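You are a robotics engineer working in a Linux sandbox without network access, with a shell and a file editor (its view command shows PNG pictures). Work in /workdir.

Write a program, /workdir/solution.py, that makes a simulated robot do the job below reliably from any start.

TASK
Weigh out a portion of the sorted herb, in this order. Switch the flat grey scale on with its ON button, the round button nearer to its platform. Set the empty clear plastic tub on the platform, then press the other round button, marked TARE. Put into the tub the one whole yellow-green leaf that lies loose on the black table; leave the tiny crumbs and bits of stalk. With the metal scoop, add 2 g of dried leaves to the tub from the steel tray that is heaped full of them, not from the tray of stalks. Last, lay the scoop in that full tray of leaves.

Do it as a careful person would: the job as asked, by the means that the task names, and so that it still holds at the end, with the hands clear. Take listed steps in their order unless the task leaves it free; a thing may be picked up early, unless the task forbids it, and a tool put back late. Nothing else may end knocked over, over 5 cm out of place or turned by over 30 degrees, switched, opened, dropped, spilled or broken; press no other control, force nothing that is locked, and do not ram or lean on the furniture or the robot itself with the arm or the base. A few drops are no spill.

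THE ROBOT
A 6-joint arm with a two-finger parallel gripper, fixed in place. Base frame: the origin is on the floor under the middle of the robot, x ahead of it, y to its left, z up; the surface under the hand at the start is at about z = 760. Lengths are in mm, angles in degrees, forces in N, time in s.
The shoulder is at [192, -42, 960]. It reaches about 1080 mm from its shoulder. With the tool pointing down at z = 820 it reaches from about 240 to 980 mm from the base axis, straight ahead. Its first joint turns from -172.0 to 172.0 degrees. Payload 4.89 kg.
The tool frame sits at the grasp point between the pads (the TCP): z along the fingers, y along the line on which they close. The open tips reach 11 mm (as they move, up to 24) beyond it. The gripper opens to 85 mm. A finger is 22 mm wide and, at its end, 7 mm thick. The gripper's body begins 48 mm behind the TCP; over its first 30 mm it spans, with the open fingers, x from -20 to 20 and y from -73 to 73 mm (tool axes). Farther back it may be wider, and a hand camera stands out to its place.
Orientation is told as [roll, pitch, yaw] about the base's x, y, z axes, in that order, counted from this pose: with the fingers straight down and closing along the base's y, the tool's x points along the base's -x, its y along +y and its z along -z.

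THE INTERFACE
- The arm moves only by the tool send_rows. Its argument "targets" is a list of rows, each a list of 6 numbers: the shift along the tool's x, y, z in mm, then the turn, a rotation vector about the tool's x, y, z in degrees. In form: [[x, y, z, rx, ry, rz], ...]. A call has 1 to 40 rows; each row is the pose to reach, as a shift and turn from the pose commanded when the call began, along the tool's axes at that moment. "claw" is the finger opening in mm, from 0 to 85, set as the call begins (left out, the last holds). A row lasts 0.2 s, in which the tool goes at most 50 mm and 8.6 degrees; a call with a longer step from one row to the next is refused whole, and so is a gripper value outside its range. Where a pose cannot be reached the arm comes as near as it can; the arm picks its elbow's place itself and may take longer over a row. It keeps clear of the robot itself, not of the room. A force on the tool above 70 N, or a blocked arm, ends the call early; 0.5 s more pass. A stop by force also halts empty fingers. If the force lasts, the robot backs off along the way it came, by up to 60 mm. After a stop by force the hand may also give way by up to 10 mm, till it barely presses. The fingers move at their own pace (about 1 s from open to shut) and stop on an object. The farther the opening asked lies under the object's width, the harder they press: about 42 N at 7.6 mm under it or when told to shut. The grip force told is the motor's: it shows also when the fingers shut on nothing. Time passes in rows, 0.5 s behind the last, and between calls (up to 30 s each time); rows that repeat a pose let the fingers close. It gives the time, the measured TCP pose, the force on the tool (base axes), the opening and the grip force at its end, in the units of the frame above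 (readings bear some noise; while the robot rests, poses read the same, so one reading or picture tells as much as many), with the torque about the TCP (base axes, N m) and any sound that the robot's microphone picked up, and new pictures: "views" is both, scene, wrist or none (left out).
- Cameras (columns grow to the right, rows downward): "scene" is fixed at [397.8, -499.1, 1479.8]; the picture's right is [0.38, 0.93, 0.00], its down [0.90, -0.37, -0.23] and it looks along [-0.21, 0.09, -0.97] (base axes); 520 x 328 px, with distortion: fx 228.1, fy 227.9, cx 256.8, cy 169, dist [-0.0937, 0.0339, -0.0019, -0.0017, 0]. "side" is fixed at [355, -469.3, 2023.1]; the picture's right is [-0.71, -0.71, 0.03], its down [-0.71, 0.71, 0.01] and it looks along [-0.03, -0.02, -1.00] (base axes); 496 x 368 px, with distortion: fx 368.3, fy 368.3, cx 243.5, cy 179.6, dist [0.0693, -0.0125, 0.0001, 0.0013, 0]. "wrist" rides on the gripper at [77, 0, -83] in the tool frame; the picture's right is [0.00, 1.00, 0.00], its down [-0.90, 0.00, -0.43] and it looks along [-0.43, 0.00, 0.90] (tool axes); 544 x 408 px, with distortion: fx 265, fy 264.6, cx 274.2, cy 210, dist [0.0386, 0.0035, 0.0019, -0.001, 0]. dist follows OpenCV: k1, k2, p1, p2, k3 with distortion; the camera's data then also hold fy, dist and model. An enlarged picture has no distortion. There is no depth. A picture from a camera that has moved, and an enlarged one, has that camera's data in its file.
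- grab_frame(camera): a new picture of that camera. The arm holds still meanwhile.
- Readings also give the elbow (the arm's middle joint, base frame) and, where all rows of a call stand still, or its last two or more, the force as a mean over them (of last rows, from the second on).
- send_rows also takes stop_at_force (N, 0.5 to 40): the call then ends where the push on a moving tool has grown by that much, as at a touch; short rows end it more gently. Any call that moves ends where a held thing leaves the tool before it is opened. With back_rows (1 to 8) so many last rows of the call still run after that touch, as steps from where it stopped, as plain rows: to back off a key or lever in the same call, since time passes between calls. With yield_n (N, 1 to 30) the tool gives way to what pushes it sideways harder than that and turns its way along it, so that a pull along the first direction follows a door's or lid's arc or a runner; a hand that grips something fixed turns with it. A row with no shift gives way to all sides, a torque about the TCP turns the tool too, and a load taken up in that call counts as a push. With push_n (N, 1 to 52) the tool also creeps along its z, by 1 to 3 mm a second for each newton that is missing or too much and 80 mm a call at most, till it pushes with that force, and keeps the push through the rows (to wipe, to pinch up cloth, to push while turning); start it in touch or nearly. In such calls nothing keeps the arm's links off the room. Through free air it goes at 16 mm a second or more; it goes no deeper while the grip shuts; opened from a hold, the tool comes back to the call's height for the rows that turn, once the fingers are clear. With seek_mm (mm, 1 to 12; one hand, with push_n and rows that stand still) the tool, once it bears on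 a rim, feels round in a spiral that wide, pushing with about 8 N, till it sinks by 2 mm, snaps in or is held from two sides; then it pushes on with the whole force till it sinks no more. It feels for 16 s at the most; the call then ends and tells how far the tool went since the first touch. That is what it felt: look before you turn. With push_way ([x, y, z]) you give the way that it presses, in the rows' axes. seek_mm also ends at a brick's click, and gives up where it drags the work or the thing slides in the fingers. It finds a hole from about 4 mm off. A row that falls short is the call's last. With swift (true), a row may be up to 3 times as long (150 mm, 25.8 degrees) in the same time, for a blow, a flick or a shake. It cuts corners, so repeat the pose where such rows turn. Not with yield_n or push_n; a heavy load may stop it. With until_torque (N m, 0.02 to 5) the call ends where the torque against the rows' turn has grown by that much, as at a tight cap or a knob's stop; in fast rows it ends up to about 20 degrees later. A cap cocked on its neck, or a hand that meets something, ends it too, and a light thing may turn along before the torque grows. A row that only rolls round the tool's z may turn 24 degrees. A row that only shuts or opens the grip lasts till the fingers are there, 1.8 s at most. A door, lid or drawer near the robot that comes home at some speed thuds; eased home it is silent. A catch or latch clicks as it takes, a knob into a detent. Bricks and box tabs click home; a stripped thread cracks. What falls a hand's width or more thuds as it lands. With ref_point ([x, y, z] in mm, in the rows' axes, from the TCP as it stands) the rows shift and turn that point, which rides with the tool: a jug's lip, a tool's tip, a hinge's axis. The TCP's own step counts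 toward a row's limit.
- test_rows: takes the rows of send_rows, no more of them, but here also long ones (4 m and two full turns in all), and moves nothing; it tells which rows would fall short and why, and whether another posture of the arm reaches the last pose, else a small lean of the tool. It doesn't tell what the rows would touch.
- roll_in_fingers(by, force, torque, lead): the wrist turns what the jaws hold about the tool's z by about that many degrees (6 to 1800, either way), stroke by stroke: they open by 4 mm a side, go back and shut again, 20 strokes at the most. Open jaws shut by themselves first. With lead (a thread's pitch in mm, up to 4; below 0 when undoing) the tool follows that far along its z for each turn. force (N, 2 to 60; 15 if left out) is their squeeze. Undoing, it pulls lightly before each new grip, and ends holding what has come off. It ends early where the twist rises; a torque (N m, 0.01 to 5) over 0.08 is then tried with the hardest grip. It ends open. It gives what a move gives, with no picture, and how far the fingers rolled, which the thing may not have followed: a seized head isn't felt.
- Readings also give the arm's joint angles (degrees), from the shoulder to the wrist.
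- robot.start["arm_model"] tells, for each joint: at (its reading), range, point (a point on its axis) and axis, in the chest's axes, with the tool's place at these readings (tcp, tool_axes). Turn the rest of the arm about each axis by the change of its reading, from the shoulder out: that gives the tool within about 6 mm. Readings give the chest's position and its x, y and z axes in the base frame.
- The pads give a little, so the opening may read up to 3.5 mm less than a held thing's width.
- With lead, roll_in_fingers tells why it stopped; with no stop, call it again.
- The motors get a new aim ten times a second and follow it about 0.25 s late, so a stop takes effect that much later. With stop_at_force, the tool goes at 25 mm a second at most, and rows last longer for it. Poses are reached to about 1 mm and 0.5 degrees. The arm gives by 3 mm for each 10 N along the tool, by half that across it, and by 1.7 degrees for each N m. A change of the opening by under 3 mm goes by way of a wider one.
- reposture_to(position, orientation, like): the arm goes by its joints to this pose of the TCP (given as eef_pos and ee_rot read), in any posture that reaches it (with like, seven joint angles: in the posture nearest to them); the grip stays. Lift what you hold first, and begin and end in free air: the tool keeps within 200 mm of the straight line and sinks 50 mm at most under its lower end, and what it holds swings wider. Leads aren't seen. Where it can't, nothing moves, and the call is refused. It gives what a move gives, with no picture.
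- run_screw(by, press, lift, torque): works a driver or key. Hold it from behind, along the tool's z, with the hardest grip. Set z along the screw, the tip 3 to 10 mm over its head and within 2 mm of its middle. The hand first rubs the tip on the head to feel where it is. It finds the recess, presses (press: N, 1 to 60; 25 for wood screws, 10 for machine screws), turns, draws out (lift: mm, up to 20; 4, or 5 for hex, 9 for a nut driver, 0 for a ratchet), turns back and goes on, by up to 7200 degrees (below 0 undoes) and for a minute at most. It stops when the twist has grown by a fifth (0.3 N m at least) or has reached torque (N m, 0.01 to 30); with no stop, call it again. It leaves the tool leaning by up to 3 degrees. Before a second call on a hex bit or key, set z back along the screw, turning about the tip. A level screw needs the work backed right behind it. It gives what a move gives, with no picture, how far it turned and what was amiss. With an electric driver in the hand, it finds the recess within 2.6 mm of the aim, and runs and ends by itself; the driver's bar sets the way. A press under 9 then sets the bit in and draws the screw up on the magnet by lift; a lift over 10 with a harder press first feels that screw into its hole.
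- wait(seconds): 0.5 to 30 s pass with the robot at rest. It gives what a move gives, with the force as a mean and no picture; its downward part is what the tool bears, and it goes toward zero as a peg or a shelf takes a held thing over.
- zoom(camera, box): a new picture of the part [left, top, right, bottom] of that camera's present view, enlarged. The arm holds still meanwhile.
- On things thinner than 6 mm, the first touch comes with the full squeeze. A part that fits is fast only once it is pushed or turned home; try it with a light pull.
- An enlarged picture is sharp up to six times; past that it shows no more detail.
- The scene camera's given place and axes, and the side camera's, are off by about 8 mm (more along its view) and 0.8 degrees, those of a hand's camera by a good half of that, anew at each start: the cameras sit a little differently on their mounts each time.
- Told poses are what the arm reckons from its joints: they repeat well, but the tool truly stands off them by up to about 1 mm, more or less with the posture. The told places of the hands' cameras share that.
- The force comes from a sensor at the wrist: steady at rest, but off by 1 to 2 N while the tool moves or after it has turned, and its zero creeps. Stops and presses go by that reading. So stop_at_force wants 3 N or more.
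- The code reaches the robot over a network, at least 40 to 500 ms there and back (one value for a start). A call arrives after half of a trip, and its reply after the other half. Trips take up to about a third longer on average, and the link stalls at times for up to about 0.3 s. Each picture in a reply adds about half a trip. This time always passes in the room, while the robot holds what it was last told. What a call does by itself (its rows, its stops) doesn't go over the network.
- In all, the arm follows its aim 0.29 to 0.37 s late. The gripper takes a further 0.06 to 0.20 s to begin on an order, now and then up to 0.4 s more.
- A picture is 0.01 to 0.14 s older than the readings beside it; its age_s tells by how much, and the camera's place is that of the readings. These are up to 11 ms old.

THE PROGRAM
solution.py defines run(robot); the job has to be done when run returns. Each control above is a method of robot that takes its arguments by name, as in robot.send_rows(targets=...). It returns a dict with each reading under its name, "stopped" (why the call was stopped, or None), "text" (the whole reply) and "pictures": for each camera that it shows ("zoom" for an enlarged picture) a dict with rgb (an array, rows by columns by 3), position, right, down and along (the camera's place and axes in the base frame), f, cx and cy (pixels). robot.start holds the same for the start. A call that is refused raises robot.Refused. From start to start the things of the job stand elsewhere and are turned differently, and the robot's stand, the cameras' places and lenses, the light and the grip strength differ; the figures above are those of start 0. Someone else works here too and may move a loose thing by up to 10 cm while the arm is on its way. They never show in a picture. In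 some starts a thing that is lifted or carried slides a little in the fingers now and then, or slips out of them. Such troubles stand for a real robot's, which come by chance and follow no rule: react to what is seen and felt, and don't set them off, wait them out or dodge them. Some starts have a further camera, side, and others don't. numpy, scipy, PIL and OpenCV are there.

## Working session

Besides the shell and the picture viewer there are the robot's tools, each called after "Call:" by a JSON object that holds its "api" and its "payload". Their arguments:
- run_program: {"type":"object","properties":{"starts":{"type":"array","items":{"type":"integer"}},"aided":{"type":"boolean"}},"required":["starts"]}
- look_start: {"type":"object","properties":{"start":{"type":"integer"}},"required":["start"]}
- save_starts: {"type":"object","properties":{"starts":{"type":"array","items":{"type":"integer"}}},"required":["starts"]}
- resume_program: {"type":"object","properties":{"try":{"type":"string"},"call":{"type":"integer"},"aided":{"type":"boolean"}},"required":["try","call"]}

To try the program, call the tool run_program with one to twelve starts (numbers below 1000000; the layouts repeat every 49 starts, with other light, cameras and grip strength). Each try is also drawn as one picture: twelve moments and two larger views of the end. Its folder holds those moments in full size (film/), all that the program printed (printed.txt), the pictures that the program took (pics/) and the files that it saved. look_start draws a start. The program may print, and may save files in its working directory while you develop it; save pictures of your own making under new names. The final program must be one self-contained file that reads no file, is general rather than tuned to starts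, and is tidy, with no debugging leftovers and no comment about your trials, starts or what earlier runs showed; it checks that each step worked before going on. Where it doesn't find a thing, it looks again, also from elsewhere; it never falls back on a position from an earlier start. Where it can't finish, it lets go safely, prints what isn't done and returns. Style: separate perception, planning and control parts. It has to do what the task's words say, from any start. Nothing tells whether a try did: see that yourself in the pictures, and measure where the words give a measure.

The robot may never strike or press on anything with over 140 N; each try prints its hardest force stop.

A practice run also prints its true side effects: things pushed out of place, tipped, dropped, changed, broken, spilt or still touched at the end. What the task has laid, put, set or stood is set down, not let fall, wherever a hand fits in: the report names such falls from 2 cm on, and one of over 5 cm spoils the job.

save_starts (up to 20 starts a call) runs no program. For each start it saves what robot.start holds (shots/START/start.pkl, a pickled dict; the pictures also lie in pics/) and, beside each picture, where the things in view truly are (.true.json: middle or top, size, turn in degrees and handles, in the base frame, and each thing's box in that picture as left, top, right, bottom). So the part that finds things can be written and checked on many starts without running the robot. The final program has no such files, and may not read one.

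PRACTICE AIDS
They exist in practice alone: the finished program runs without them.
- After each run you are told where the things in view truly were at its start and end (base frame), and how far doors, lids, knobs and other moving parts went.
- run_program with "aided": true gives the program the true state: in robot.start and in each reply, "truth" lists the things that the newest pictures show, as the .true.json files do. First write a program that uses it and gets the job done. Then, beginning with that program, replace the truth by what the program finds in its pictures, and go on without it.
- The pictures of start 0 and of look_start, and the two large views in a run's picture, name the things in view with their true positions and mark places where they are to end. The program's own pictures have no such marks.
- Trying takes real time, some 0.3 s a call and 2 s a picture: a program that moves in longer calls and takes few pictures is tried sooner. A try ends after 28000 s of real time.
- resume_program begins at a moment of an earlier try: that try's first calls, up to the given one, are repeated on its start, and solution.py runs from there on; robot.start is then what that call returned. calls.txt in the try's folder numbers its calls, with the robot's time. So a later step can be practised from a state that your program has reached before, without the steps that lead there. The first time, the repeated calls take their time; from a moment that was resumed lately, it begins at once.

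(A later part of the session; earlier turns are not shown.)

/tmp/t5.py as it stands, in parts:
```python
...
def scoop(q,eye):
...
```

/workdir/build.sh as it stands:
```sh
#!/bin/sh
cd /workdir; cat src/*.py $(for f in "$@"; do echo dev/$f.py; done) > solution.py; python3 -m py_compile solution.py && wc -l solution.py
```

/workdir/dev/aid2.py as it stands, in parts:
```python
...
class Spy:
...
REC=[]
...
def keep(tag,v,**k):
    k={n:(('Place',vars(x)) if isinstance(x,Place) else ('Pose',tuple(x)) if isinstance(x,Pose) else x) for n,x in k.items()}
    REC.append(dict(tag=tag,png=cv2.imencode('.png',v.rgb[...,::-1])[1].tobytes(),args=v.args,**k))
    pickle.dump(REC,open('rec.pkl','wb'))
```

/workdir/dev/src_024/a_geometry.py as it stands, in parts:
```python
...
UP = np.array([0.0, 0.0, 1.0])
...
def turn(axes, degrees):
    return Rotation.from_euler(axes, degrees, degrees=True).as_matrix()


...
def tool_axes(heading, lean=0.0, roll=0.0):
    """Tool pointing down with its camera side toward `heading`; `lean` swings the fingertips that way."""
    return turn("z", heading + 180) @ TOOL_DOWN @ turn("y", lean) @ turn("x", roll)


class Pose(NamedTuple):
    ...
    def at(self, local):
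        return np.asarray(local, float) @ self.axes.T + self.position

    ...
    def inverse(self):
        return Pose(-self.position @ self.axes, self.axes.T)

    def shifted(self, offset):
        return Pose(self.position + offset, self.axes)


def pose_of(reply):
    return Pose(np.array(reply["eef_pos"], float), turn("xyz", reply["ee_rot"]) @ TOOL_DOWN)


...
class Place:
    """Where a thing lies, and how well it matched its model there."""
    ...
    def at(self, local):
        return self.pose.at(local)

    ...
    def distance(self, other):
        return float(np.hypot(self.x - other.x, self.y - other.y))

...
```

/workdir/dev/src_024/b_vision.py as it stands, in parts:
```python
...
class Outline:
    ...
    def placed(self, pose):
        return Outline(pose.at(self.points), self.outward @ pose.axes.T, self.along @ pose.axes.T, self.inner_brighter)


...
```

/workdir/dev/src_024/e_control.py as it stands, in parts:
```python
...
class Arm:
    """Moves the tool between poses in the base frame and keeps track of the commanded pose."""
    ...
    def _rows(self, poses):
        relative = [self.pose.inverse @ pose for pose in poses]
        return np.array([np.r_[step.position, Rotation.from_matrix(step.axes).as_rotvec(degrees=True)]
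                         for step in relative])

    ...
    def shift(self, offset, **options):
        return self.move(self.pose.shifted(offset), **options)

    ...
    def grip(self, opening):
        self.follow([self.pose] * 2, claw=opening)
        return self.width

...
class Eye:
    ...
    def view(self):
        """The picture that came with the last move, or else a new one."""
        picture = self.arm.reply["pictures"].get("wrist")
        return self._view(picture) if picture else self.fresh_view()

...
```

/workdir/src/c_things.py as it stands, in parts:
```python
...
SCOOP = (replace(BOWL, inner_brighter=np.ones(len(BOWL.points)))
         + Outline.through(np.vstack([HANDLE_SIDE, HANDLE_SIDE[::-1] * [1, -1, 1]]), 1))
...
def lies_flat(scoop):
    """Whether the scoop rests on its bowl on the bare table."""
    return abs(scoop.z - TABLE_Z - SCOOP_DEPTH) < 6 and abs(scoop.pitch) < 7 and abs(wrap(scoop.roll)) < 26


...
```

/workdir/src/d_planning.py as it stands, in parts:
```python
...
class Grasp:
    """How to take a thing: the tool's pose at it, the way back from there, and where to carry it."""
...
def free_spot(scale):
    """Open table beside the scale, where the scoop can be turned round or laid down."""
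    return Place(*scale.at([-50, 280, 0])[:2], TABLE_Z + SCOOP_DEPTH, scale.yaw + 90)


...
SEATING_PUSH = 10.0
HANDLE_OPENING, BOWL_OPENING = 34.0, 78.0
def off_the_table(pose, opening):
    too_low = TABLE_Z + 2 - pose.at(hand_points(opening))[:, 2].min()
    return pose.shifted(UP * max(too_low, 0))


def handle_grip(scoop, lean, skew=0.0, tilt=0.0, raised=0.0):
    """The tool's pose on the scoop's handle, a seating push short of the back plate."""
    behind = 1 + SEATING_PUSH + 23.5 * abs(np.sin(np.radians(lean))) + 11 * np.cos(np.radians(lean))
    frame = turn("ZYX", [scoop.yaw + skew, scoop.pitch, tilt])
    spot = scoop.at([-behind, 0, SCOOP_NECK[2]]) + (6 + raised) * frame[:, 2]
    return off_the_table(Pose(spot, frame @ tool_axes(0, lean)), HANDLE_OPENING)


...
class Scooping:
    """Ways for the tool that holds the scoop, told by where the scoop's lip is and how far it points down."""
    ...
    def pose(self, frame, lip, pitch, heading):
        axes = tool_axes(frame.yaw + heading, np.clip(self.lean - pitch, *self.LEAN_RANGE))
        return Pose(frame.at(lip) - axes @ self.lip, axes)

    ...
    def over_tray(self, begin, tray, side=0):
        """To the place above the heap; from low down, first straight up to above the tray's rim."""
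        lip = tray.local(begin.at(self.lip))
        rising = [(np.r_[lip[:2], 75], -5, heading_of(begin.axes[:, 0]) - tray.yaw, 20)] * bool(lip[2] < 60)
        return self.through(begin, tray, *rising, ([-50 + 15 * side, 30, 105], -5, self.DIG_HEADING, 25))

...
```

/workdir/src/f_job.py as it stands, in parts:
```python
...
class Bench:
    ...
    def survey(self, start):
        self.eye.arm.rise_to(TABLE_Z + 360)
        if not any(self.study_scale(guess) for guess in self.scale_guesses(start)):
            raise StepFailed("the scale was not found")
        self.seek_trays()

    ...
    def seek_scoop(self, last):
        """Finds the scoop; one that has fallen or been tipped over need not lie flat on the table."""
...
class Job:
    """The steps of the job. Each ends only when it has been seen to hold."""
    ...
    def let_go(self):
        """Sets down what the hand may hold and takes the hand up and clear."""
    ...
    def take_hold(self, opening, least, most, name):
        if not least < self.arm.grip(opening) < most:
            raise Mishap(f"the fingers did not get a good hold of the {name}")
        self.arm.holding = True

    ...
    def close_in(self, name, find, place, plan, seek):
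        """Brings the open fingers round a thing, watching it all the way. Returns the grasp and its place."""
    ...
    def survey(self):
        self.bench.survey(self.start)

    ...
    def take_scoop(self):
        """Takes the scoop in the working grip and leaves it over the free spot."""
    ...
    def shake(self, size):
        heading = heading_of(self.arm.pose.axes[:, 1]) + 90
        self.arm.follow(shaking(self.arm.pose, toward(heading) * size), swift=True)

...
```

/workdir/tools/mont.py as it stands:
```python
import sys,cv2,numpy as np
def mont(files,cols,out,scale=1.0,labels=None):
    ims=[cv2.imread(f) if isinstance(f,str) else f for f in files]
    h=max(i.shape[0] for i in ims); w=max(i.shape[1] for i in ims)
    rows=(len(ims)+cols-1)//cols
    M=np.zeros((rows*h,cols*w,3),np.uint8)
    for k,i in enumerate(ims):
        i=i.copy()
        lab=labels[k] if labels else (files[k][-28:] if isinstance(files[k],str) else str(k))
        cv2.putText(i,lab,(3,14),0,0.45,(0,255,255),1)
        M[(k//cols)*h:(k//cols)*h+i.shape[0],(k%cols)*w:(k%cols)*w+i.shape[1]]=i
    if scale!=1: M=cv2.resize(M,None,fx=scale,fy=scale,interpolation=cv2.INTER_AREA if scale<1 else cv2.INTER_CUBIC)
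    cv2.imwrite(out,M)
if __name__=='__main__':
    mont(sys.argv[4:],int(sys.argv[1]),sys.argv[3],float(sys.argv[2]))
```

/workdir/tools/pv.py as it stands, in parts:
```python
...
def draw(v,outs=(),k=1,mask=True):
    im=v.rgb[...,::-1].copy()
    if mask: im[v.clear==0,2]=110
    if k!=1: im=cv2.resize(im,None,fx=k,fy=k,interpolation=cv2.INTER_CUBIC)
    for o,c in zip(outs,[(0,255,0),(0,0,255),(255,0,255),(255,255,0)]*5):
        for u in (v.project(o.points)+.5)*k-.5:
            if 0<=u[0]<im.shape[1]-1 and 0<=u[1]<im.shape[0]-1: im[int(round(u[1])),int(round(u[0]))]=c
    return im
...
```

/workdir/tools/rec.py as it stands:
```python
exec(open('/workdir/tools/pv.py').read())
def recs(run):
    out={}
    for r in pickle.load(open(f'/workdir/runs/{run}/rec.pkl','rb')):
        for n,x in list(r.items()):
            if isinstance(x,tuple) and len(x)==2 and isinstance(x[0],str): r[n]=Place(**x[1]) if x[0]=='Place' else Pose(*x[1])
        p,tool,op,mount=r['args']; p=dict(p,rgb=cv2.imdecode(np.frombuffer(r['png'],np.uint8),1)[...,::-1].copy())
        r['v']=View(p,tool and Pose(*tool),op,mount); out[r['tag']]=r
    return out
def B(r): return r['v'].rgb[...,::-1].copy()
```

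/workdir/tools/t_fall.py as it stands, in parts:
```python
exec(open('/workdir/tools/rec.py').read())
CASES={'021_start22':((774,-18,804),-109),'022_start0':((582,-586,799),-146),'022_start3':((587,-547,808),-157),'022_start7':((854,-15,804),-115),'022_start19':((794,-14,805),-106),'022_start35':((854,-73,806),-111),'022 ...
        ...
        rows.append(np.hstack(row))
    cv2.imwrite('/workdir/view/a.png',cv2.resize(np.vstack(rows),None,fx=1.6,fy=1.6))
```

Call:
{"api": "resume_program", "payload": {"try": "025_start26", "call": 75, "aided": true}}

```text
start 26: the program ran to its end; ended at 305 s after 120 calls; force stops 0; side effects: none; picture: runs/030_start26/film.png
truly, at the start (base frame, mm): scale power button middle [226.0, -529.0, 777.0], slid to -0.0 (shut 0.0, open 2.0); weighing tub middle [33.0, -650.0, 782.0], turned 175.0 degrees; scale platform top [305.0, -588.0, 781.0], turned -135.0 degrees; scale tare button middle [210.0, -514.0, 777.0], slid to -0.0 (shut 0.0, open 2.0); stemmed leaf middle [348.0, -469.0, 763.0], turned 124.0 degrees; tea scoop middle [424.0, -297.0, 777.0], turned -47.0 degrees; herb tray middle [697.0, -563.0, 782.0], turned -135.0 degrees; herb tray top [697.0, -563.0, 763.0], turned -135.0 degrees
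truly, at the end (base frame, mm): scale power button middle [226.0, -529.0, 777.0], slid to -0.0 (shut 0.0, open 2.0); weighing tub middle [286.0, -607.0, 803.0], turned 135.0 degrees; scale platform top [305.0, -588.0, 781.0], turned -135.0 degrees; scale tare button middle [210.0, -514.0, 777.0], slid to -0.0 (shut 0.0, open 2.0); stemmed leaf middle [352.0, -476.0, 763.0], turned 125.0 degrees; tea scoop middle [424.0, -297.0, 777.0], turned -47.0 degrees; herb tray middle [697.0, -563.0, 782.0], turned -135.0 degrees; herb tray top [697.0, -563.0, 763.0], turned -135.0 degrees; kitchen scale middle [283.0, -566.0, 770.0], turned -135.0 degrees; stalk end middle [425.0, -569.0, 761.0], turned 15.0 degrees; leaf crumb middle [482.0, -539.0, 761.0], turned -85.0 degrees; stalk tray middle [552.0, -743.0, 782.0], turned -135.0 degrees
truly, parts that move: scale power button slides from 0 (shut) to 2 (open) mm: -0 at the start, -0 to 1.2 on the way, -0 at the end; scale tare button slides from 0 (shut) to 2 (open) mm: -0 at the start, -0 to 1.3 on the way, -0 at the end
P(348,-469,0 y124 p0 r0 s3.00)
90 2 58 41 0 779.1 | w44.5 g16.0 fz2.9  | up w44.5 g16.0 fz-0.6  carry w44.5 g16.1 fz0.2  15.0
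90 3 58 41 0 779.2 | w41.2 g0.5 fz1.0  | up w40.9 g0.1 fz-0.6  carry w40.9 g0.2 fz-0.5  3.0
95 2 58 41 0 779.2 | w44.5 g10.4 fz1.4  | up w44.5 g10.5 fz-0.7  carry w44.5 g10.5 fz-0.7  15.0
85 2 58 41 0 779.3 | w44.5 g11.6 fz2.5  | up w44.5 g10.6 fz-0.3  carry w44.5 g11.9 fz-0.1  15.0
90 2 58 39 0 779.1 | w44.5 g23.8 fz1.8  | up w44.5 g23.8 fz-0.7  carry w44.5 g23.7 fz-0.9  14.0
100 2 58 40 0 779.5 | w43.9 g13.5 fz1.3  | up w43.9 g13.2 fz-0.4  carry w43.9 g12.9 fz-0.7  15.0
80 2 58 40 0 779.3 | w40.3 g0.8 fz0.6 LEFT | up w40.0 g0.1 fz-0.6  carry w40.0 g0.0 fz-0.4  3.0
90 2 58 37 0 779.3 | w44.5 g32.0 fz2.3  | up w44.5 g31.3 fz-0.8  carry w44.5 g31.4 fz-1.0  14.0
90 2 58 41 0 778.9 | w44.5 g13.6 fz1.9  | up w44.5 g13.3 fz-0.5  carry w44.5 g13.9 fz-0.1  14.0
P(352,-476,0 y125 p0 r0 s3.00)
```

```bash
cd /workdir && python3 - <<'E'
exec(open('/workdir/tools/rec.py').read())
ims=[]
for run in ('025_start7','025_start35','025_start0','025_start3'):
    R=recs(run); F=[r for t,r in R.items() if t.startswith('fallen')]
    groups=[F[i:i+3] for i in range(0,len(F),3)]
    print(run,[(g[0]['found'] and np.round([g[0]['found'].z-760,g[0]['found'].pitch,g[0]['found'].roll,g[0]['found'].score*100]).tolist()) for g in groups][:12])
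    for g in (groups[:8] if run=='025_start7' else groups[:4]):
        r=g[0]; im=draw(r['v'],[SCOOP.placed(r['found'].pose)] if r['found'] else [],mask=False); im=cv2.resize(im,(400,300)); cv2.putText(im,run[4:]+' '+r['tag'],(5,20),0,0.6,(0,255,255),2); ims.append(im)
while len(ims)%4: ims.append(ims[0]*0)
cv2.imwrite('/workdir/view/a.png',np.vstack([np.hstack(ims[i:i+4]) for i in range(0,len(ims),4)]))
E
```

```text
025_start7 [[55.0, 13.0, 6.0, 54.0], [55.0, 13.0, 7.0, 55.0], [28.0, -0.0, -15.0, 53.0], [59.0, 11.0, -8.0, 63.0], [59.0, 11.0, -8.0, 62.0], [29.0, 0.0, 13.0, 59.0], [27.0, -1.0, -13.0, 69.0], [20.0, -5.0, 182.0, 40.0], [15.0, 0.0, 166.0, 44.0]]
025_start35 [[52.0, -11.0, -10.0, 54.0], [53.0, -8.0, -6.0, 51.0]]
025_start0 [[18.0, -2.0, 177.0, 45.0], [60.0, 1.0, -1.0, 49.0], [60.0, 3.0, -1.0, 40.0], [18.0, 9.0, 167.0, 44.0], [58.0, 0.0, -1.0, 49.0], [17.0, 3.0, 167.0, 42.0], [58.0, -0.0, 0.0, 47.0], [17.0, 5.0, 166.0, 43.0], [56.0, -1.0, -1.0, 49.0], [18.0, 8.0, 167.0, 44.0], [59.0, 2.0, -0.0, 49.0], [17.0, 7.0, 166.0, 44.0]]
025_start3 [[56.0, 9.0, -10.0, 58.0], [56.0, 9.0, -10.0, 56.0], [26.0, -5.0, -14.0, 52.0], [19.0, -1.0, 188.0, 39.0], [51.0, 13.0, 171.0, 48.0], [19.0, 6.0, 169.0, 41.0], [42.0, 1.0, 168.0, 40.0], [14.0, 4.0, 190.0, 41.0], [14.0, 5.0, 192.0, 42.0], [14.0, 3.0, 190.0, 41.0], [15.0, 3.0, 192.0, 42.0], [14.0, 3.0, 190.0, 41.0]]
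```

View /workdir/view/a.png

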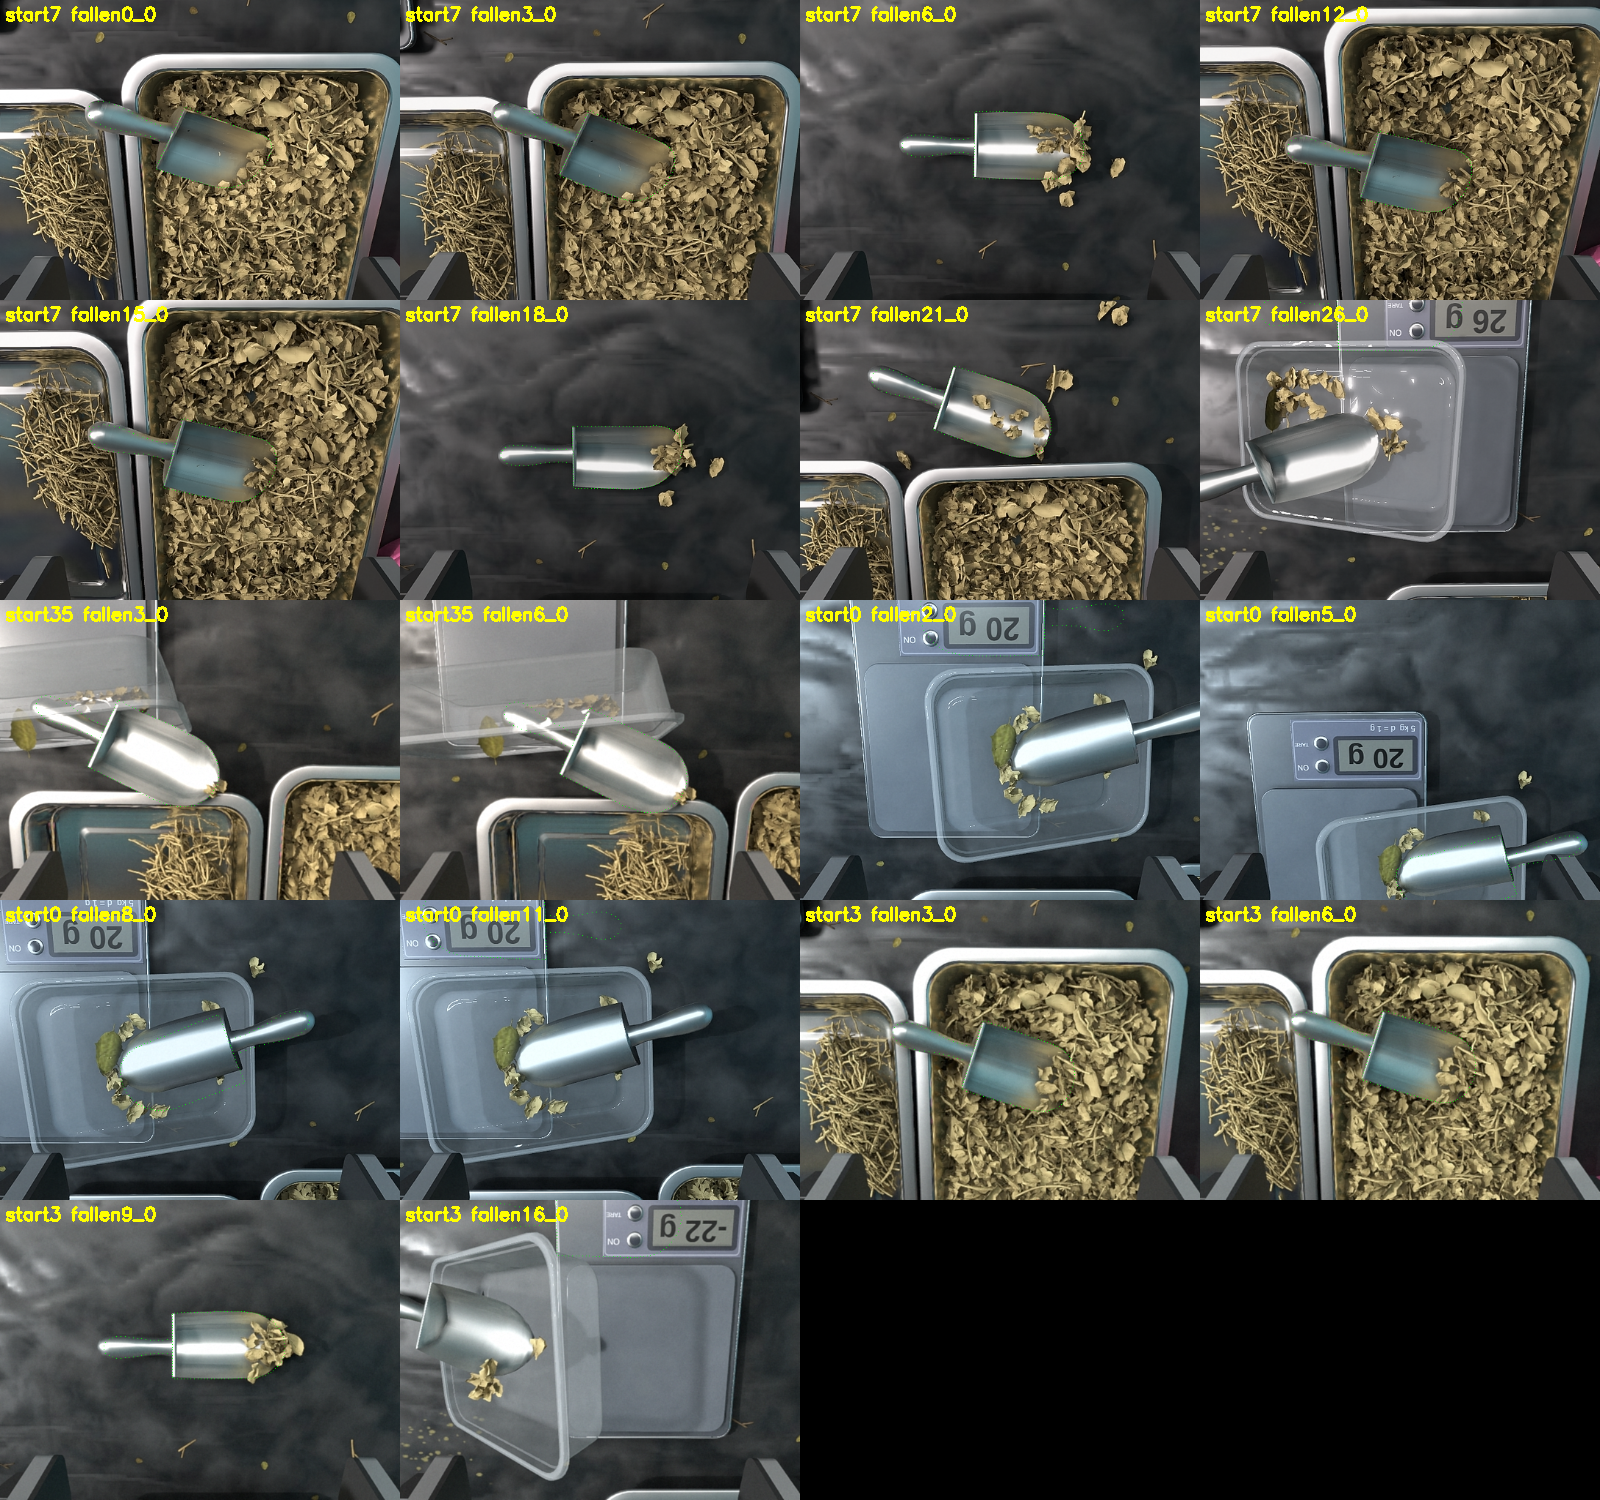

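```bash
cd /workdir && grep -v '^     no' runs/025_start7/log.txt | grep -B12 -A12 'left the tool' | cut -c1-210; echo; grep -h 'scoop_in_hand' runs/024_start*/log.txt | sed 's/.*Pose//' | awk -F'[][,]+' '{printf "%s/%s ", $6, $5}' | fold -w 200 | head -12
```

```text
467s #283 > study_scoop
475s #292 p120   find_fallen_scoop = P(642,28,29 y89 p0 r13 s0.59)
475s #292 p120   study_scoop = P(642,28,29 y89 p0 r13 s0.59)
475s #292 > close_in scoop
482s #295 p121   follow_scoop = P(641,28,28 y89 p0 r11 s0.70)
486s #296 p122   follow_scoop = P(641,28,28 y89 p0 r11 s0.69)
488s #297 p123   follow_scoop = P(642,28,28 y89 p0 r12 s0.68)
488s #297 p123   close_in = [Grasp(Pose[639.9, -6.8, 788.0][180.0, -39.9, 88.9] c0 fTrue),P(642,28,28 y89 p0 r12 s0.68)]
490s #298 p123   grip = 24.00
493s #300 p123   grip = 19.60
496s #302 p124   scoop_in_hand = Pose[18.3, 3.0, 15.9][-164.1, -38.9, 0.8]
496s #302 > load_scoop
   stop: stopped in row 14: the held thing left the tool; the commanded pose is now the measured on [785.6, -34.3, 865.6] [0.3, -0.2, -0.1]
MISHAP what the fingers held slipped out of them
499s #303 load_scoop raised Mishap('what the fingers held slipped out of them')
499s #303 > let_go
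501s #304 p125   grip = 30.00
503s #305 > weigh
503s #305 > study_scoop
511s #314 p131   find_fallen_scoop = P(755,-37,27 y71 p-1 r-13 s0.69)
511s #314 p131   study_scoop = P(755,-37,27 y71 p-1 r-13 s0.69)
511s #314 > let_go
514s #315 p131   grip = 85.20
514s #315 > place_tub
514s #315 > seek tub

 -39.2/-166.6  -39.6/-163.0  -42.6/-163.1  -41.3/-166.9  -42.4/-169.5  -42.2/-171.1  -42.5/-171.8  -39.0/-164.9  -39.7/-159.1  -42.6/-160.5  -41.3/-162.0  -41.3/-163.5  -42.0/-161.8  -42.3/-160.8  -42
.8/-159.1  -42.5/-157.8  -41.7/-156.4  -39.2/-164.4  -40.1/-166.9  -39.2/-162.2  -39.0/-158.6  -39.3/-157.6  -43.9/-163.0  -44.1/-161.3  -43.4/-159.2  -45.6/-164.5  -45.6/-162.1  -45.8/-158.9  -48.2/-
164.5  -47.9/-162.9  -48.6/-159.8  -49.0/-160.5  -52.9/-165.5  -41.6/-165.8  -41.7/-165.4  -41.2/-163.3  -43.2/-171.5  -44.5/-168.9  -45.2/-169.4  -46.0/-169.6  -50.3/-168.3  -48.9/-163.8  -47.2/-159.
2  -46.6/-156.6  -39.4/-167.2  -38.7/-170.8  -38.3/-168.3  -40.0/-168.1  -39.9/-166.1  -40.7/-167.8  -40.7/-168.1  -39.5/-163.9  -41.2/-164.4  -40.3/-160.6  -39.9/-162.0  -39.2/-157.8  -38.5/-155.8  -
38.8/-157.7  -38.5/-163.4  -50.6/-167.0  -49.8/-168.1  -57.2/-173.7  -57.1/-174.8  -55.4/-168.6  -54.8/-164.7  -60.3/-165.2  -50.6/-167.5  -50.8/166.4 
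```

```bash
cd /workdir && cat > dev/x4.py <<'E'
def run(robot):
    arm=Arm(robot); hold=Pose(np.array([18.3,3.0,15.9]),turn('xyz',[-164.1,-38.9,0.8])); tray=Place(943,44,760,-1)
    P=Scooping(hold).over_tray(arm.pose,tray); print(len(P))
    for a,b in ((0,6),(6,8),(8,10),(10,12),(12,14),(14,16),(16,len(P))):
        if not P[a:b]: break
        r=robot.send_rows(targets=arm._rows(P[a:b]).tolist(),views='both'); arm.pose=pose_of(r) if r['stopped'] else P[b-1]
        T={t['name']:t.get('centre',t.get('middle')) for t in r['truth'] if 'top' not in t}
        print(b,r['time_s'],r['eef_pos'],r['width'],r['gripper_force'],r['wrist_force'],T.get('tea scoop'),T.get('herb tray'),str(r['stopped'])[:50])
        if r['stopped']: break
E
./build.sh aid2 x4
```

```text
1820 solution.py
```

Call:
{"api": "resume_program", "payload": {"try": "025_start7", "call": 302, "aided": true}}

```text
start 7: the program ran to its end; ended at 502 s after 4 calls; force stops 0; side effects: none; picture: runs/031_start7/film.png
truly, at the start (base frame, mm): scale power button middle [584.0, -265.0, 777.0], slid to -0.0 (shut 0.0, open 2.0); weighing tub middle [524.0, -568.0, 782.0], turned -118.0 degrees; scale platform top [681.0, -250.0, 781.0], turned -90.0 degrees; scale tare button middle [562.0, -265.0, 777.0], slid to -0.0 (shut 0.0, open 2.0); stemmed leaf middle [573.0, -134.0, 763.0], turned -165.0 degrees; tea scoop middle [617.0, 23.0, 777.0], turned 150.0 degrees; herb tray middle [941.0, 44.0, 782.0], turned -90.0 degrees; herb tray top [941.0, 44.0, 763.0], turned -90.0 degrees; kitchen scale middle [650.0, -250.0, 770.0], turned -90.0 degrees
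truly, at the end (base frame, mm): weighing tub middle [682.0, -251.0, 803.0], turned 180.0 degrees; scale platform top [681.0, -250.0, 781.0], turned -90.0 degrees; stemmed leaf middle [684.0, -279.0, 787.0], turned -156.0 degrees; tea scoop middle [774.0, -26.0, 777.0], turned -110.0 degrees; herb tray middle [983.0, 44.0, 782.0], turned -88.0 degrees; herb tray top [983.0, 44.0, 763.0], turned -88.0 degrees; leaf crumb middle [772.0, -90.0, 761.0], turned -40.0 degrees; stalk end middle [739.0, 42.0, 761.0], turned -55.0 degrees; leaf crumb middle [758.0, 120.0, 761.0], turned 10.0 degrees; leaf crumb middle [795.0, 175.0, 761.0], turned -70.0 degrees; stalk tray middle [966.0, -186.0, 782.0], turned -90.0 degrees; kitchen scale middle [650.0, -250.0, 770.0], turned -90.0 degrees; stalk end middle [740.0, 214.0, 761.0], turned 10.0 degrees; leaf jar middle [888.0, 291.0, 886.0], turned -78.0 degrees; screw lid middle [1069.0, 226.0, 772.0], turned -60.0 degrees
truly, parts that move: scale power button slides from 0 (shut) to 2 (open) mm: -0 at the start, -0 to 1.2 on the way, -0 at the end; scale tare button slides from 0 (shut) to 2 (open) mm: -0 at the start, -0 to 1.3 on the way, -0 at the end; syrup pump slides from 0 (shut) to 13 (open) mm: -0 at the start, -0 to -0 on the way, -0 at the end
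16
6 497.9 [683.1, -16.2, 850.4] 18.8 21.8 [-0.5, -0.4, -0.7] [689.0, 18.0, 814.0] [941.0, 44.0, 782.0] None
8 499.2 [715.9, -22.3, 854.8] 18.8 21.5 [-0.6, -0.8, -0.7] [724.0, 10.0, 817.0] [941.0, 44.0, 782.0] None
10 500.5 [748.8, -29.0, 859.2] 18.4 21.3 [-1.9, -0.1, -0.5] [756.0, 1.0, 819.0] [951.0, 43.0, 782.0] None
12 502.3 [782.7, -34.4, 864.2] 0.0 17.0 [-0.4, -0.3, 0.0] [773.0, -26.0, 777.0] [983.0, 44.0, 782.0] stopped in row 2: the held thing left the tool; th
```

```bash
cd /workdir && ls runs/031_start7/pics | tail -20 | tr '\n' ' '; python3 tools/mont.py 3 0.9 view/a.png $(ls runs/025_start7/pics/*wrist.png | awk -F/ '{n=substr($4,1,3)+0; if (n>0) print}' | sed -n '1p' >/dev/null; ls runs/031_start7/pics/*wrist.png | tail -5)
```

```text
345_wrist.json 345_wrist.png 346_scene.json 346_scene.png 346_wrist.json 346_wrist.png 347_scene.json 347_scene.png 347_wrist.json 347_wrist.png 348_scene.json 348_scene.png 348_wrist.json 348_wrist.png 349_scene.json 349_scene.png 349_wrist.json 349_wrist.png 
```

View /workdir/view/a.png

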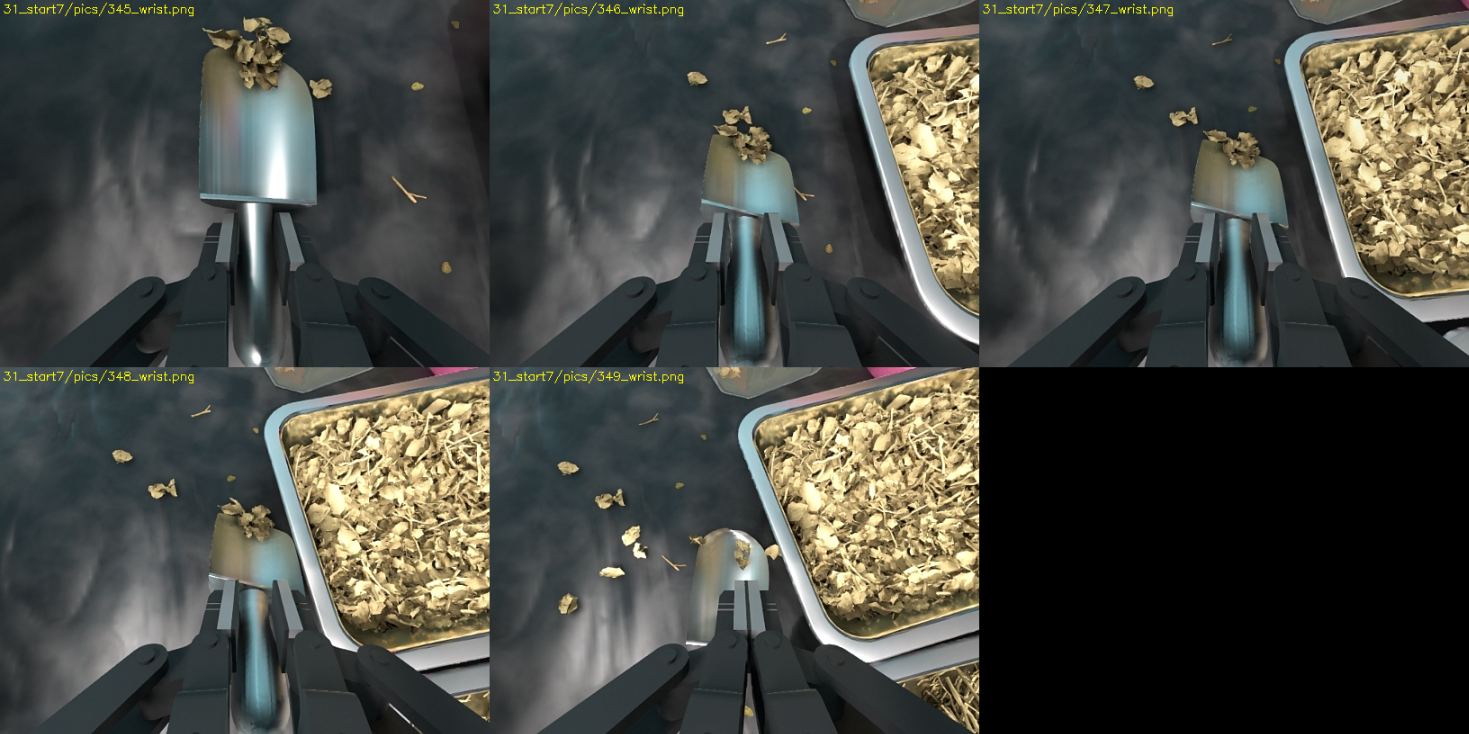

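```bash
cd /workdir && cat > dev/x5.py <<'E'
def sc_truth(arm):
    r=arm.reply
    t=[t for t in r.get('truth',[]) if t['name']=='tea scoop']
    if not t: return 'none'
    c=np.array(t[0].get('centre',t[0].get('middle'))); return '%.0f'%(c[2]-pose_of(r).position[2])
def run(robot):
    job=Job(Spy(robot)); arm=job.arm; b=job.bench
    job.survey()
    for kind in KINDS:
        out=[]
        try:
            job.take_scoop() if not lies_flat(b.scoop or Place(0,0)) or b.scoop.distance(free_spot(b.scale))>60 else None
            job.let_go()
            def plan(s):
                P=GRIPS[kind](s); return [Grasp(P[0],P[1],UP,[P[0].shifted(UP*25)])]
            grasp,s=job.close_in('scoop',b.follow_scoop,b.seek_scoop(b.scoop),plan,b.seek_scoop)
            if kind.startswith('h'): arm.grip(24); arm.shift(s.pose.axes[:,0]*SEATING_PUSH,speed=2)
            job.hold=arm.pose.inverse@s.pose; job.take_hold(0,10,70,'scoop'); out.append(f"w{arm.width} g{arm.reply['gripper_force']}")
            arm.shift(UP*25,speed=12,views='wrist'); out.append(sc_truth(arm)); keep(f'{kind}{len(REC)}',job.eye.view(),hold=job.hold)
            arm.shift(UP*55,speed=20,views='wrist'); out.append(sc_truth(arm))
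            for i in range(10):
                arm.shift(b.scale.pose.axes[:,0]*(-120 if i%2==0 else 120),speed=25,views='wrist'); out.append(sc_truth(arm))
                if i%4==3: job.shake(15)
            keep(f'{kind}{len(REC)}',job.eye.view(),hold=job.hold); out.append(f'w{arm.width}')
        except (Mishap,StepFailed) as e: out.append(str(e)[:25])
        print(kind,*out); job.let_go()
def _bowl(s,lean,along):
    frame=turn('ZYX',[s.yaw,0,0]); return off_the_table(Pose(s.at([along,0,0])-UP*10,frame@tool_axes(0,lean)),60).shifted(-UP*3),BOWL_OPENING
GRIPS=dict(h40=lambda s:(handle_grip(s,40),HANDLE_OPENING),b40=lambda s:_bowl(s,40,8),h20=lambda s:(handle_grip(s,20),HANDLE_OPENING))
KINDS=('h40','b40','h40','b40','h20')
E
./build.sh aid2 x5
```

```text
1841 solution.py
```

Call:
{"api": "run_program", "payload": {"starts": [7,9,5,26,1], "aided": true}}

```text
start 7: the program ran to its end; ended at 375 s after 193 calls; force stops 0; side effects: none; picture: runs/032_start7/film.png
truly, at the start (base frame, mm): scale power button middle [584.0, -265.0, 777.0], slid to -0.0 (shut 0.0, open 2.0); weighing tub middle [524.0, -568.0, 782.0], turned -118.0 degrees; scale platform top [681.0, -250.0, 781.0], turned -90.0 degrees; scale tare button middle [562.0, -265.0, 777.0], slid to -0.0 (shut 0.0, open 2.0); stemmed leaf middle [573.0, -134.0, 763.0], turned -165.0 degrees; tea scoop middle [617.0, 23.0, 777.0], turned 150.0 degrees; herb tray middle [941.0, 44.0, 782.0], turned -90.0 degrees; herb tray top [941.0, 44.0, 763.0], turned -90.0 degrees; kitchen scale middle [650.0, -250.0, 770.0], turned -90.0 degrees
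truly, at the end (base frame, mm): weighing tub middle [524.0, -568.0, 782.0], turned -118.0 degrees; scale platform top [681.0, -250.0, 781.0], turned -90.0 degrees; stemmed leaf middle [573.0, -134.0, 763.0], turned -165.0 degrees; tea scoop middle [635.0, 46.0, 778.0], turned -89.0 degrees; herb tray middle [941.0, 44.0, 782.0], turned -90.0 degrees; herb tray top [941.0, 44.0, 763.0], turned -90.0 degrees; stalk end middle [739.0, 42.0, 761.0], turned -55.0 degrees; leaf crumb middle [752.0, -10.0, 761.0], turned 70.0 degrees; leaf crumb middle [758.0, 120.0, 761.0], turned 10.0 degrees; leaf crumb middle [795.0, 175.0, 761.0], turned -70.0 degrees; kitchen scale middle [650.0, -250.0, 770.0], turned -90.0 degrees; leaf jar middle [888.0, 291.0, 886.0], turned -78.0 degrees; stalk tray middle [966.0, -185.0, 782.0], turned -90.0 degrees
truly, parts that move: scale power button slides from 0 (shut) to 2 (open) mm: -0 at the start, -0 to -0 on the way, -0 at the end; scale tare button slides from 0 (shut) to 2 (open) mm: -0 at the start, -0 to -0 on the way, -0 at the end; syrup pump slides from 0 (shut) to 13 (open) mm: -0 at the start, -0 to -0 on the way, -0 at the end
h40 w19.6 g21.8 -20 -23 -22 -23 -23 -23 -23 -23 -23 -23 -23 -23 w19.6
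b40 w57.6 g21.3 -6 -6 -6 -6 -6 -6 -6 -6 -6 -6 -6 -6 w57.2
h40 w19.6 g21.4 -20 -23 -23 -23 -23 -24 -24 -24 -23 -24 -24 -24 w19.2
b40 w57.6 g21.9 -7 -7 -7 -7 -7 -6 -7 -7 -7 -7 -6 -6 w57.6
h20 w18.8 g22.1 -10 -11 -10 -11 -11 -11 -11 -11 -11 -12 -11 -12 w18.8

start 9: the program ran to its end; ended at 443 s after 247 calls; force stops 0; side effects: none; picture: runs/032_start9/film.png
truly, at the start (base frame, mm): scale power button middle [190.0, -564.0, 777.0], slid to -0.0 (shut 0.0, open 2.0); weighing tub middle [15.0, -675.0, 782.0], turned 72.0 degrees; scale platform top [270.0, -623.0, 781.0], turned -135.0 degrees; scale tare button middle [175.0, -549.0, 777.0], slid to -0.0 (shut 0.0, open 2.0); stemmed leaf middle [494.0, -275.0, 763.0], turned -171.0 degrees; tea scoop middle [562.0, -179.0, 777.0], turned 134.0 degrees; herb tray middle [661.0, -599.0, 782.0], turned -135.0 degrees; herb tray top [661.0, -599.0, 763.0], turned -135.0 degrees; kitchen scale middle [248.0, -601.0, 770.0], turned -135.0 degrees
truly, at the end (base frame, mm): weighing tub middle [15.0, -675.0, 782.0], turned 72.0 degrees; scale platform top [270.0, -623.0, 781.0], turned -135.0 degrees; stemmed leaf middle [494.0, -275.0, 763.0], turned -171.0 degrees; tea scoop middle [448.0, -387.0, 777.0], turned -138.0 degrees; herb tray middle [661.0, -599.0, 782.0], turned -135.0 degrees; herb tray top [661.0, -599.0, 763.0], turned -135.0 degrees; stalk end middle [516.0, -457.0, 761.0], turned -100.0 degrees; leaf crumb middle [489.0, -503.0, 761.0], turned 25.0 degrees; leaf crumb middle [586.0, -416.0, 761.0], turned -35.0 degrees; stalk end middle [639.0, -337.0, 761.0], turned -35.0 degrees; leaf crumb middle [651.0, -403.0, 761.0], turned -115.0 degrees; kitchen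 scale middle [248.0, -601.0, 770.0], turned -135.0 degrees; leaf jar middle [798.0, -387.0, 886.0], turned -123.0 degrees; stalk tray middle [517.0, -779.0, 782.0], turned -135.0 degrees
truly, parts that move: scale power button slides from 0 (shut) to 2 (open) mm: -0 at the start, -0 to -0 on the way, -0 at the end; scale tare button slides from 0 (shut) to 2 (open) mm: -0 at the start, -0 to -0 on the way, -0 at the end; syrup pump slides from 0 (shut) to 13 (open) mm: -0 at the start, -0 to -0 on the way, -0 at the end
h40 w20.1 g26.5 -19 -20 -20 -20 -20 -20 -21 -20 -21 -22 -21 -21 w19.5
b40 w57.7 g26.5 -8 -7 -8 -7 -8 -8 -8 -7 -7 -7 -7 -7 w57.7
h40 w19.5 g26.9 -19 -20 -20 -20 -20 -20 -21 -21 -20 -21 -24 -25 w18.9
b40 w57.7 g26.5 -7 -7 -7 -7 -7 -7 -7 -7 -6 -8 -7 -7 w57.7
h20 w18.9 g26.8 -37 what the fingers held sli

start 5: the program ran to its end; ended at 402 s after 212 calls; force stops 0; side effects: none; picture: runs/032_start5/film.png
truly, at the start (base frame, mm): scale power button middle [483.0, -265.0, 777.0], slid to -0.0 (shut 0.0, open 2.0); weighing tub middle [392.0, -594.0, 782.0], turned -11.0 degrees; scale platform top [581.0, -250.0, 781.0], turned -90.0 degrees; scale tare button middle [462.0, -265.0, 777.0], slid to -0.0 (shut 0.0, open 2.0); stemmed leaf middle [491.0, -1.0, 763.0], turned 90.0 degrees; tea scoop middle [482.0, 206.0, 777.0], turned -146.0 degrees; herb tray middle [841.0, 44.0, 782.0], turned -90.0 degrees; herb tray top [841.0, 44.0, 763.0], turned -90.0 degrees; kitchen scale middle [550.0, -250.0, 770.0], turned -90.0 degrees
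truly, at the end (base frame, mm): weighing tub middle [392.0, -594.0, 782.0], turned -11.0 degrees; scale platform top [581.0, -250.0, 781.0], turned -90.0 degrees; stemmed leaf middle [489.0, -2.0, 763.0], turned 89.0 degrees; tea scoop middle [527.0, 44.0, 778.0], turned -88.0 degrees; herb tray middle [841.0, 44.0, 782.0], turned -90.0 degrees; herb tray top [841.0, 44.0, 763.0], turned -90.0 degrees; stalk end middle [639.0, 41.0, 761.0], turned -55.0 degrees; leaf crumb middle [652.0, -10.0, 761.0], turned 70.0 degrees; leaf crumb middle [658.0, 120.0, 761.0], turned 10.0 degrees; stalk end middle [640.0, 214.0, 761.0], turned 10.0 degrees; leaf crumb middle [695.0, 175.0, 761.0], turned -70.0 degrees; kitchen scale middle [550.0, -250.0, 770.0], turned -90.0 degrees; leaf jar middle [788.0, 291.0, 886.0], turned -78.0 degrees; stalk tray middle [866.0, -186.0, 782.0], turned -90.0 degrees
truly, parts that move: scale power button slides from 0 (shut) to 2 (open) mm: -0 at the start, -0 to -0 on the way, -0 at the end; scale tare button slides from 0 (shut) to 2 (open) mm: -0 at the start, -0 to -0 on the way, -0 at the end; syrup pump slides from 0 (shut) to 13 (open) mm: -0 at the start, -0 to -0 on the way, -0 at the end
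h40 w19.5 g42.2 -10 -10 -11 -11 -11 -11 -11 -11 -11 -11 -11 -11 w19.2
b40 w57.3 g40.4 -7 -7 -7 -7 -8 -7 -7 -7 -8 -7 -7 -8 w57.3
h40 w20.1 g41.5 -11 -11 -10 -11 -11 -11 -11 -12 -12 what the fingers held sli
b40 w57.6 g40.5 -7 -7 -8 -7 -8 -6 -7 -6 -7 -7 -6 -7 w57.6
h20 w18.9 g41.5 -10 -11 -11 -11 -11 -10 -11 -10 -11 -10 -11 -11 w18.9

start 26: the program ran to its end; ended at 435 s after 205 calls; force stops 0; side effects: none; picture: runs/032_start26/film.png
truly, at the start (base frame, mm): scale power button middle [226.0, -529.0, 777.0], slid to -0.0 (shut 0.0, open 2.0); weighing tub middle [33.0, -650.0, 782.0], turned 175.0 degrees; scale platform top [305.0, -588.0, 781.0], turned -135.0 degrees; scale tare button middle [210.0, -514.0, 777.0], slid to -0.0 (shut 0.0, open 2.0); stemmed leaf middle [348.0, -469.0, 763.0], turned 124.0 degrees; tea scoop middle [424.0, -297.0, 777.0], turned -47.0 degrees; herb tray middle [697.0, -563.0, 782.0], turned -135.0 degrees; herb tray top [697.0, -563.0, 763.0], turned -135.0 degrees
truly, at the end (base frame, mm): scale power button middle [226.0, -529.0, 777.0], slid to -0.0 (shut 0.0, open 2.0); weighing tub middle [33.0, -650.0, 782.0], turned 175.0 degrees; scale platform top [305.0, -588.0, 781.0], turned -135.0 degrees; scale tare button middle [210.0, -514.0, 777.0], slid to -0.0 (shut 0.0, open 2.0); stemmed leaf middle [348.0, -469.0, 763.0], turned 124.0 degrees; tea scoop middle [479.0, -343.0, 777.0], turned -136.0 degrees; herb tray middle [697.0, -563.0, 782.0], turned -135.0 degrees; herb tray top [697.0, -563.0, 763.0], turned -135.0 degrees; stalk end middle [552.0, -422.0, 761.0], turned -100.0 degrees; leaf crumb middle [525.0, -468.0, 761.0], turned 25.0 degrees; leaf crumb middle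 [621.0, -380.0, 761.0], turned -35.0 degrees; stalk end middle [675.0, -301.0, 761.0], turned -35.0 degrees; leaf crumb middle [686.0, -368.0, 761.0], turned -115.0 degrees; kitchen scale middle [283.0, -566.0, 770.0], turned -135.0 degrees; leaf jar middle [834.0, -351.0, 886.0], turned -123.0 degrees; stalk tray middle [552.0, -743.0, 782.0], turned -135.0 degrees
truly, parts that move: scale power button slides from 0 (shut) to 2 (open) mm: -0 at the start, -0 to -0 on the way, -0 at the end; scale tare button slides from 0 (shut) to 2 (open) mm: -0 at the start, -0 to -0 on the way, -0 at the end
h40 w19.3 g41.0 -11 -11 -12 -11 -11 -12 -11 -12 -12 -12 -12 -12 w19.3
b40 w57.6 g40.3 -7 -7 -8 -7 -7 -8 -8 -7 -8 -8 -7 -8 w57.6
h40 w19.6 g40.6 -36 what the fingers held sli
b40 w57.6 g40.4 -8 -8 -8 -8 -8 -8 -7 -7 -8 -7 -7 -7 w57.2
h20 w18.7 g40.7 -11 -11 -11 -11 -11 -11 -11 -11 -12 -11 -11 -11 w18.7

start 1: the program ran to its end; ended at 403 s after 223 calls; force stops 0; side effects: none; picture: runs/032_start1/film.png
truly, at the start (base frame, mm): scale power button middle [484.0, -315.0, 777.0], slid to -0.0 (shut 0.0, open 2.0); weighing tub middle [484.0, -551.0, 782.0], turned 96.0 degrees; scale platform top [581.0, -300.0, 781.0], turned -90.0 degrees; scale tare button middle [462.0, -315.0, 777.0], slid to -0.0 (shut 0.0, open 2.0); stemmed leaf middle [605.0, -164.0, 763.0], turned -108.0 degrees; tea scoop middle [438.0, -159.0, 777.0], turned -4.0 degrees; herb tray middle [841.0, -6.0, 782.0], turned -90.0 degrees; herb tray top [841.0, -6.0, 763.0], turned -90.0 degrees; kitchen scale middle [550.0, -300.0, 770.0], turned -90.0 degrees; small screw lid middle [660.0, -640.0, 767.0], turned -90.0 degrees
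truly, at the end (base frame, mm): weighing tub middle [484.0, -551.0, 782.0], turned 96.0 degrees; scale platform top [581.0, -300.0, 781.0], turned -90.0 degrees; stemmed leaf middle [605.0, -164.0, 763.0], turned -108.0 degrees; tea scoop middle [534.0, -5.0, 778.0], turned -89.0 degrees; herb tray middle [841.0, -6.0, 782.0], turned -90.0 degrees; herb tray top [841.0, -6.0, 763.0], turned -90.0 degrees; stalk end middle [639.0, -8.0, 761.0], turned -55.0 degrees; leaf crumb middle [652.0, -60.0, 761.0], turned 70.0 degrees; leaf crumb middle [658.0, 70.0, 761.0], turned 10.0 degrees; stalk end middle [640.0, 164.0, 761.0], turned 10.0 degrees; leaf crumb middle [695.0, 125.0, 761.0], turned -70.0 degrees; kitchen scale middle [550.0, -300.0, 770.0], turned -90.0 degrees; leaf jar middle [788.0, 241.0, 886.0], turned -78.0 degrees; stalk tray middle [866.0, -235.0, 782.0], turned -90.0 degrees
truly, parts that move: scale power button slides from 0 (shut) to 2 (open) mm: -0 at the start, -0 to -0 on the way, -0 at the end; scale tare button slides from 0 (shut) to 2 (open) mm: -0 at the start, -0 to -0 on the way, -0 at the end; syrup pump slides from 0 (shut) to 13 (open) mm: -0 at the start, -0 to -0 on the way, -0 at the end
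h40 w19.6 g25.0 -20 -25 -26 -26 -25 -26 -26 what the fingers held sli
b40 w58.0 g25.0 -7 -7 -7 -7 -8 -7 -7 -8 -8 -7 -8 -7 w57.5
h40 w19.6 g25.0 -10 -11 -12 -11 -11 -11 what the fingers held sli
b40 w57.5 g24.4 -8 -8 -8 -8 -8 what the fingers held sli
h20 w18.8 g24.8 -10 -11 -10 -11 -11 -11 -11 -10 -11 -10 -11 -11 w18.8
```

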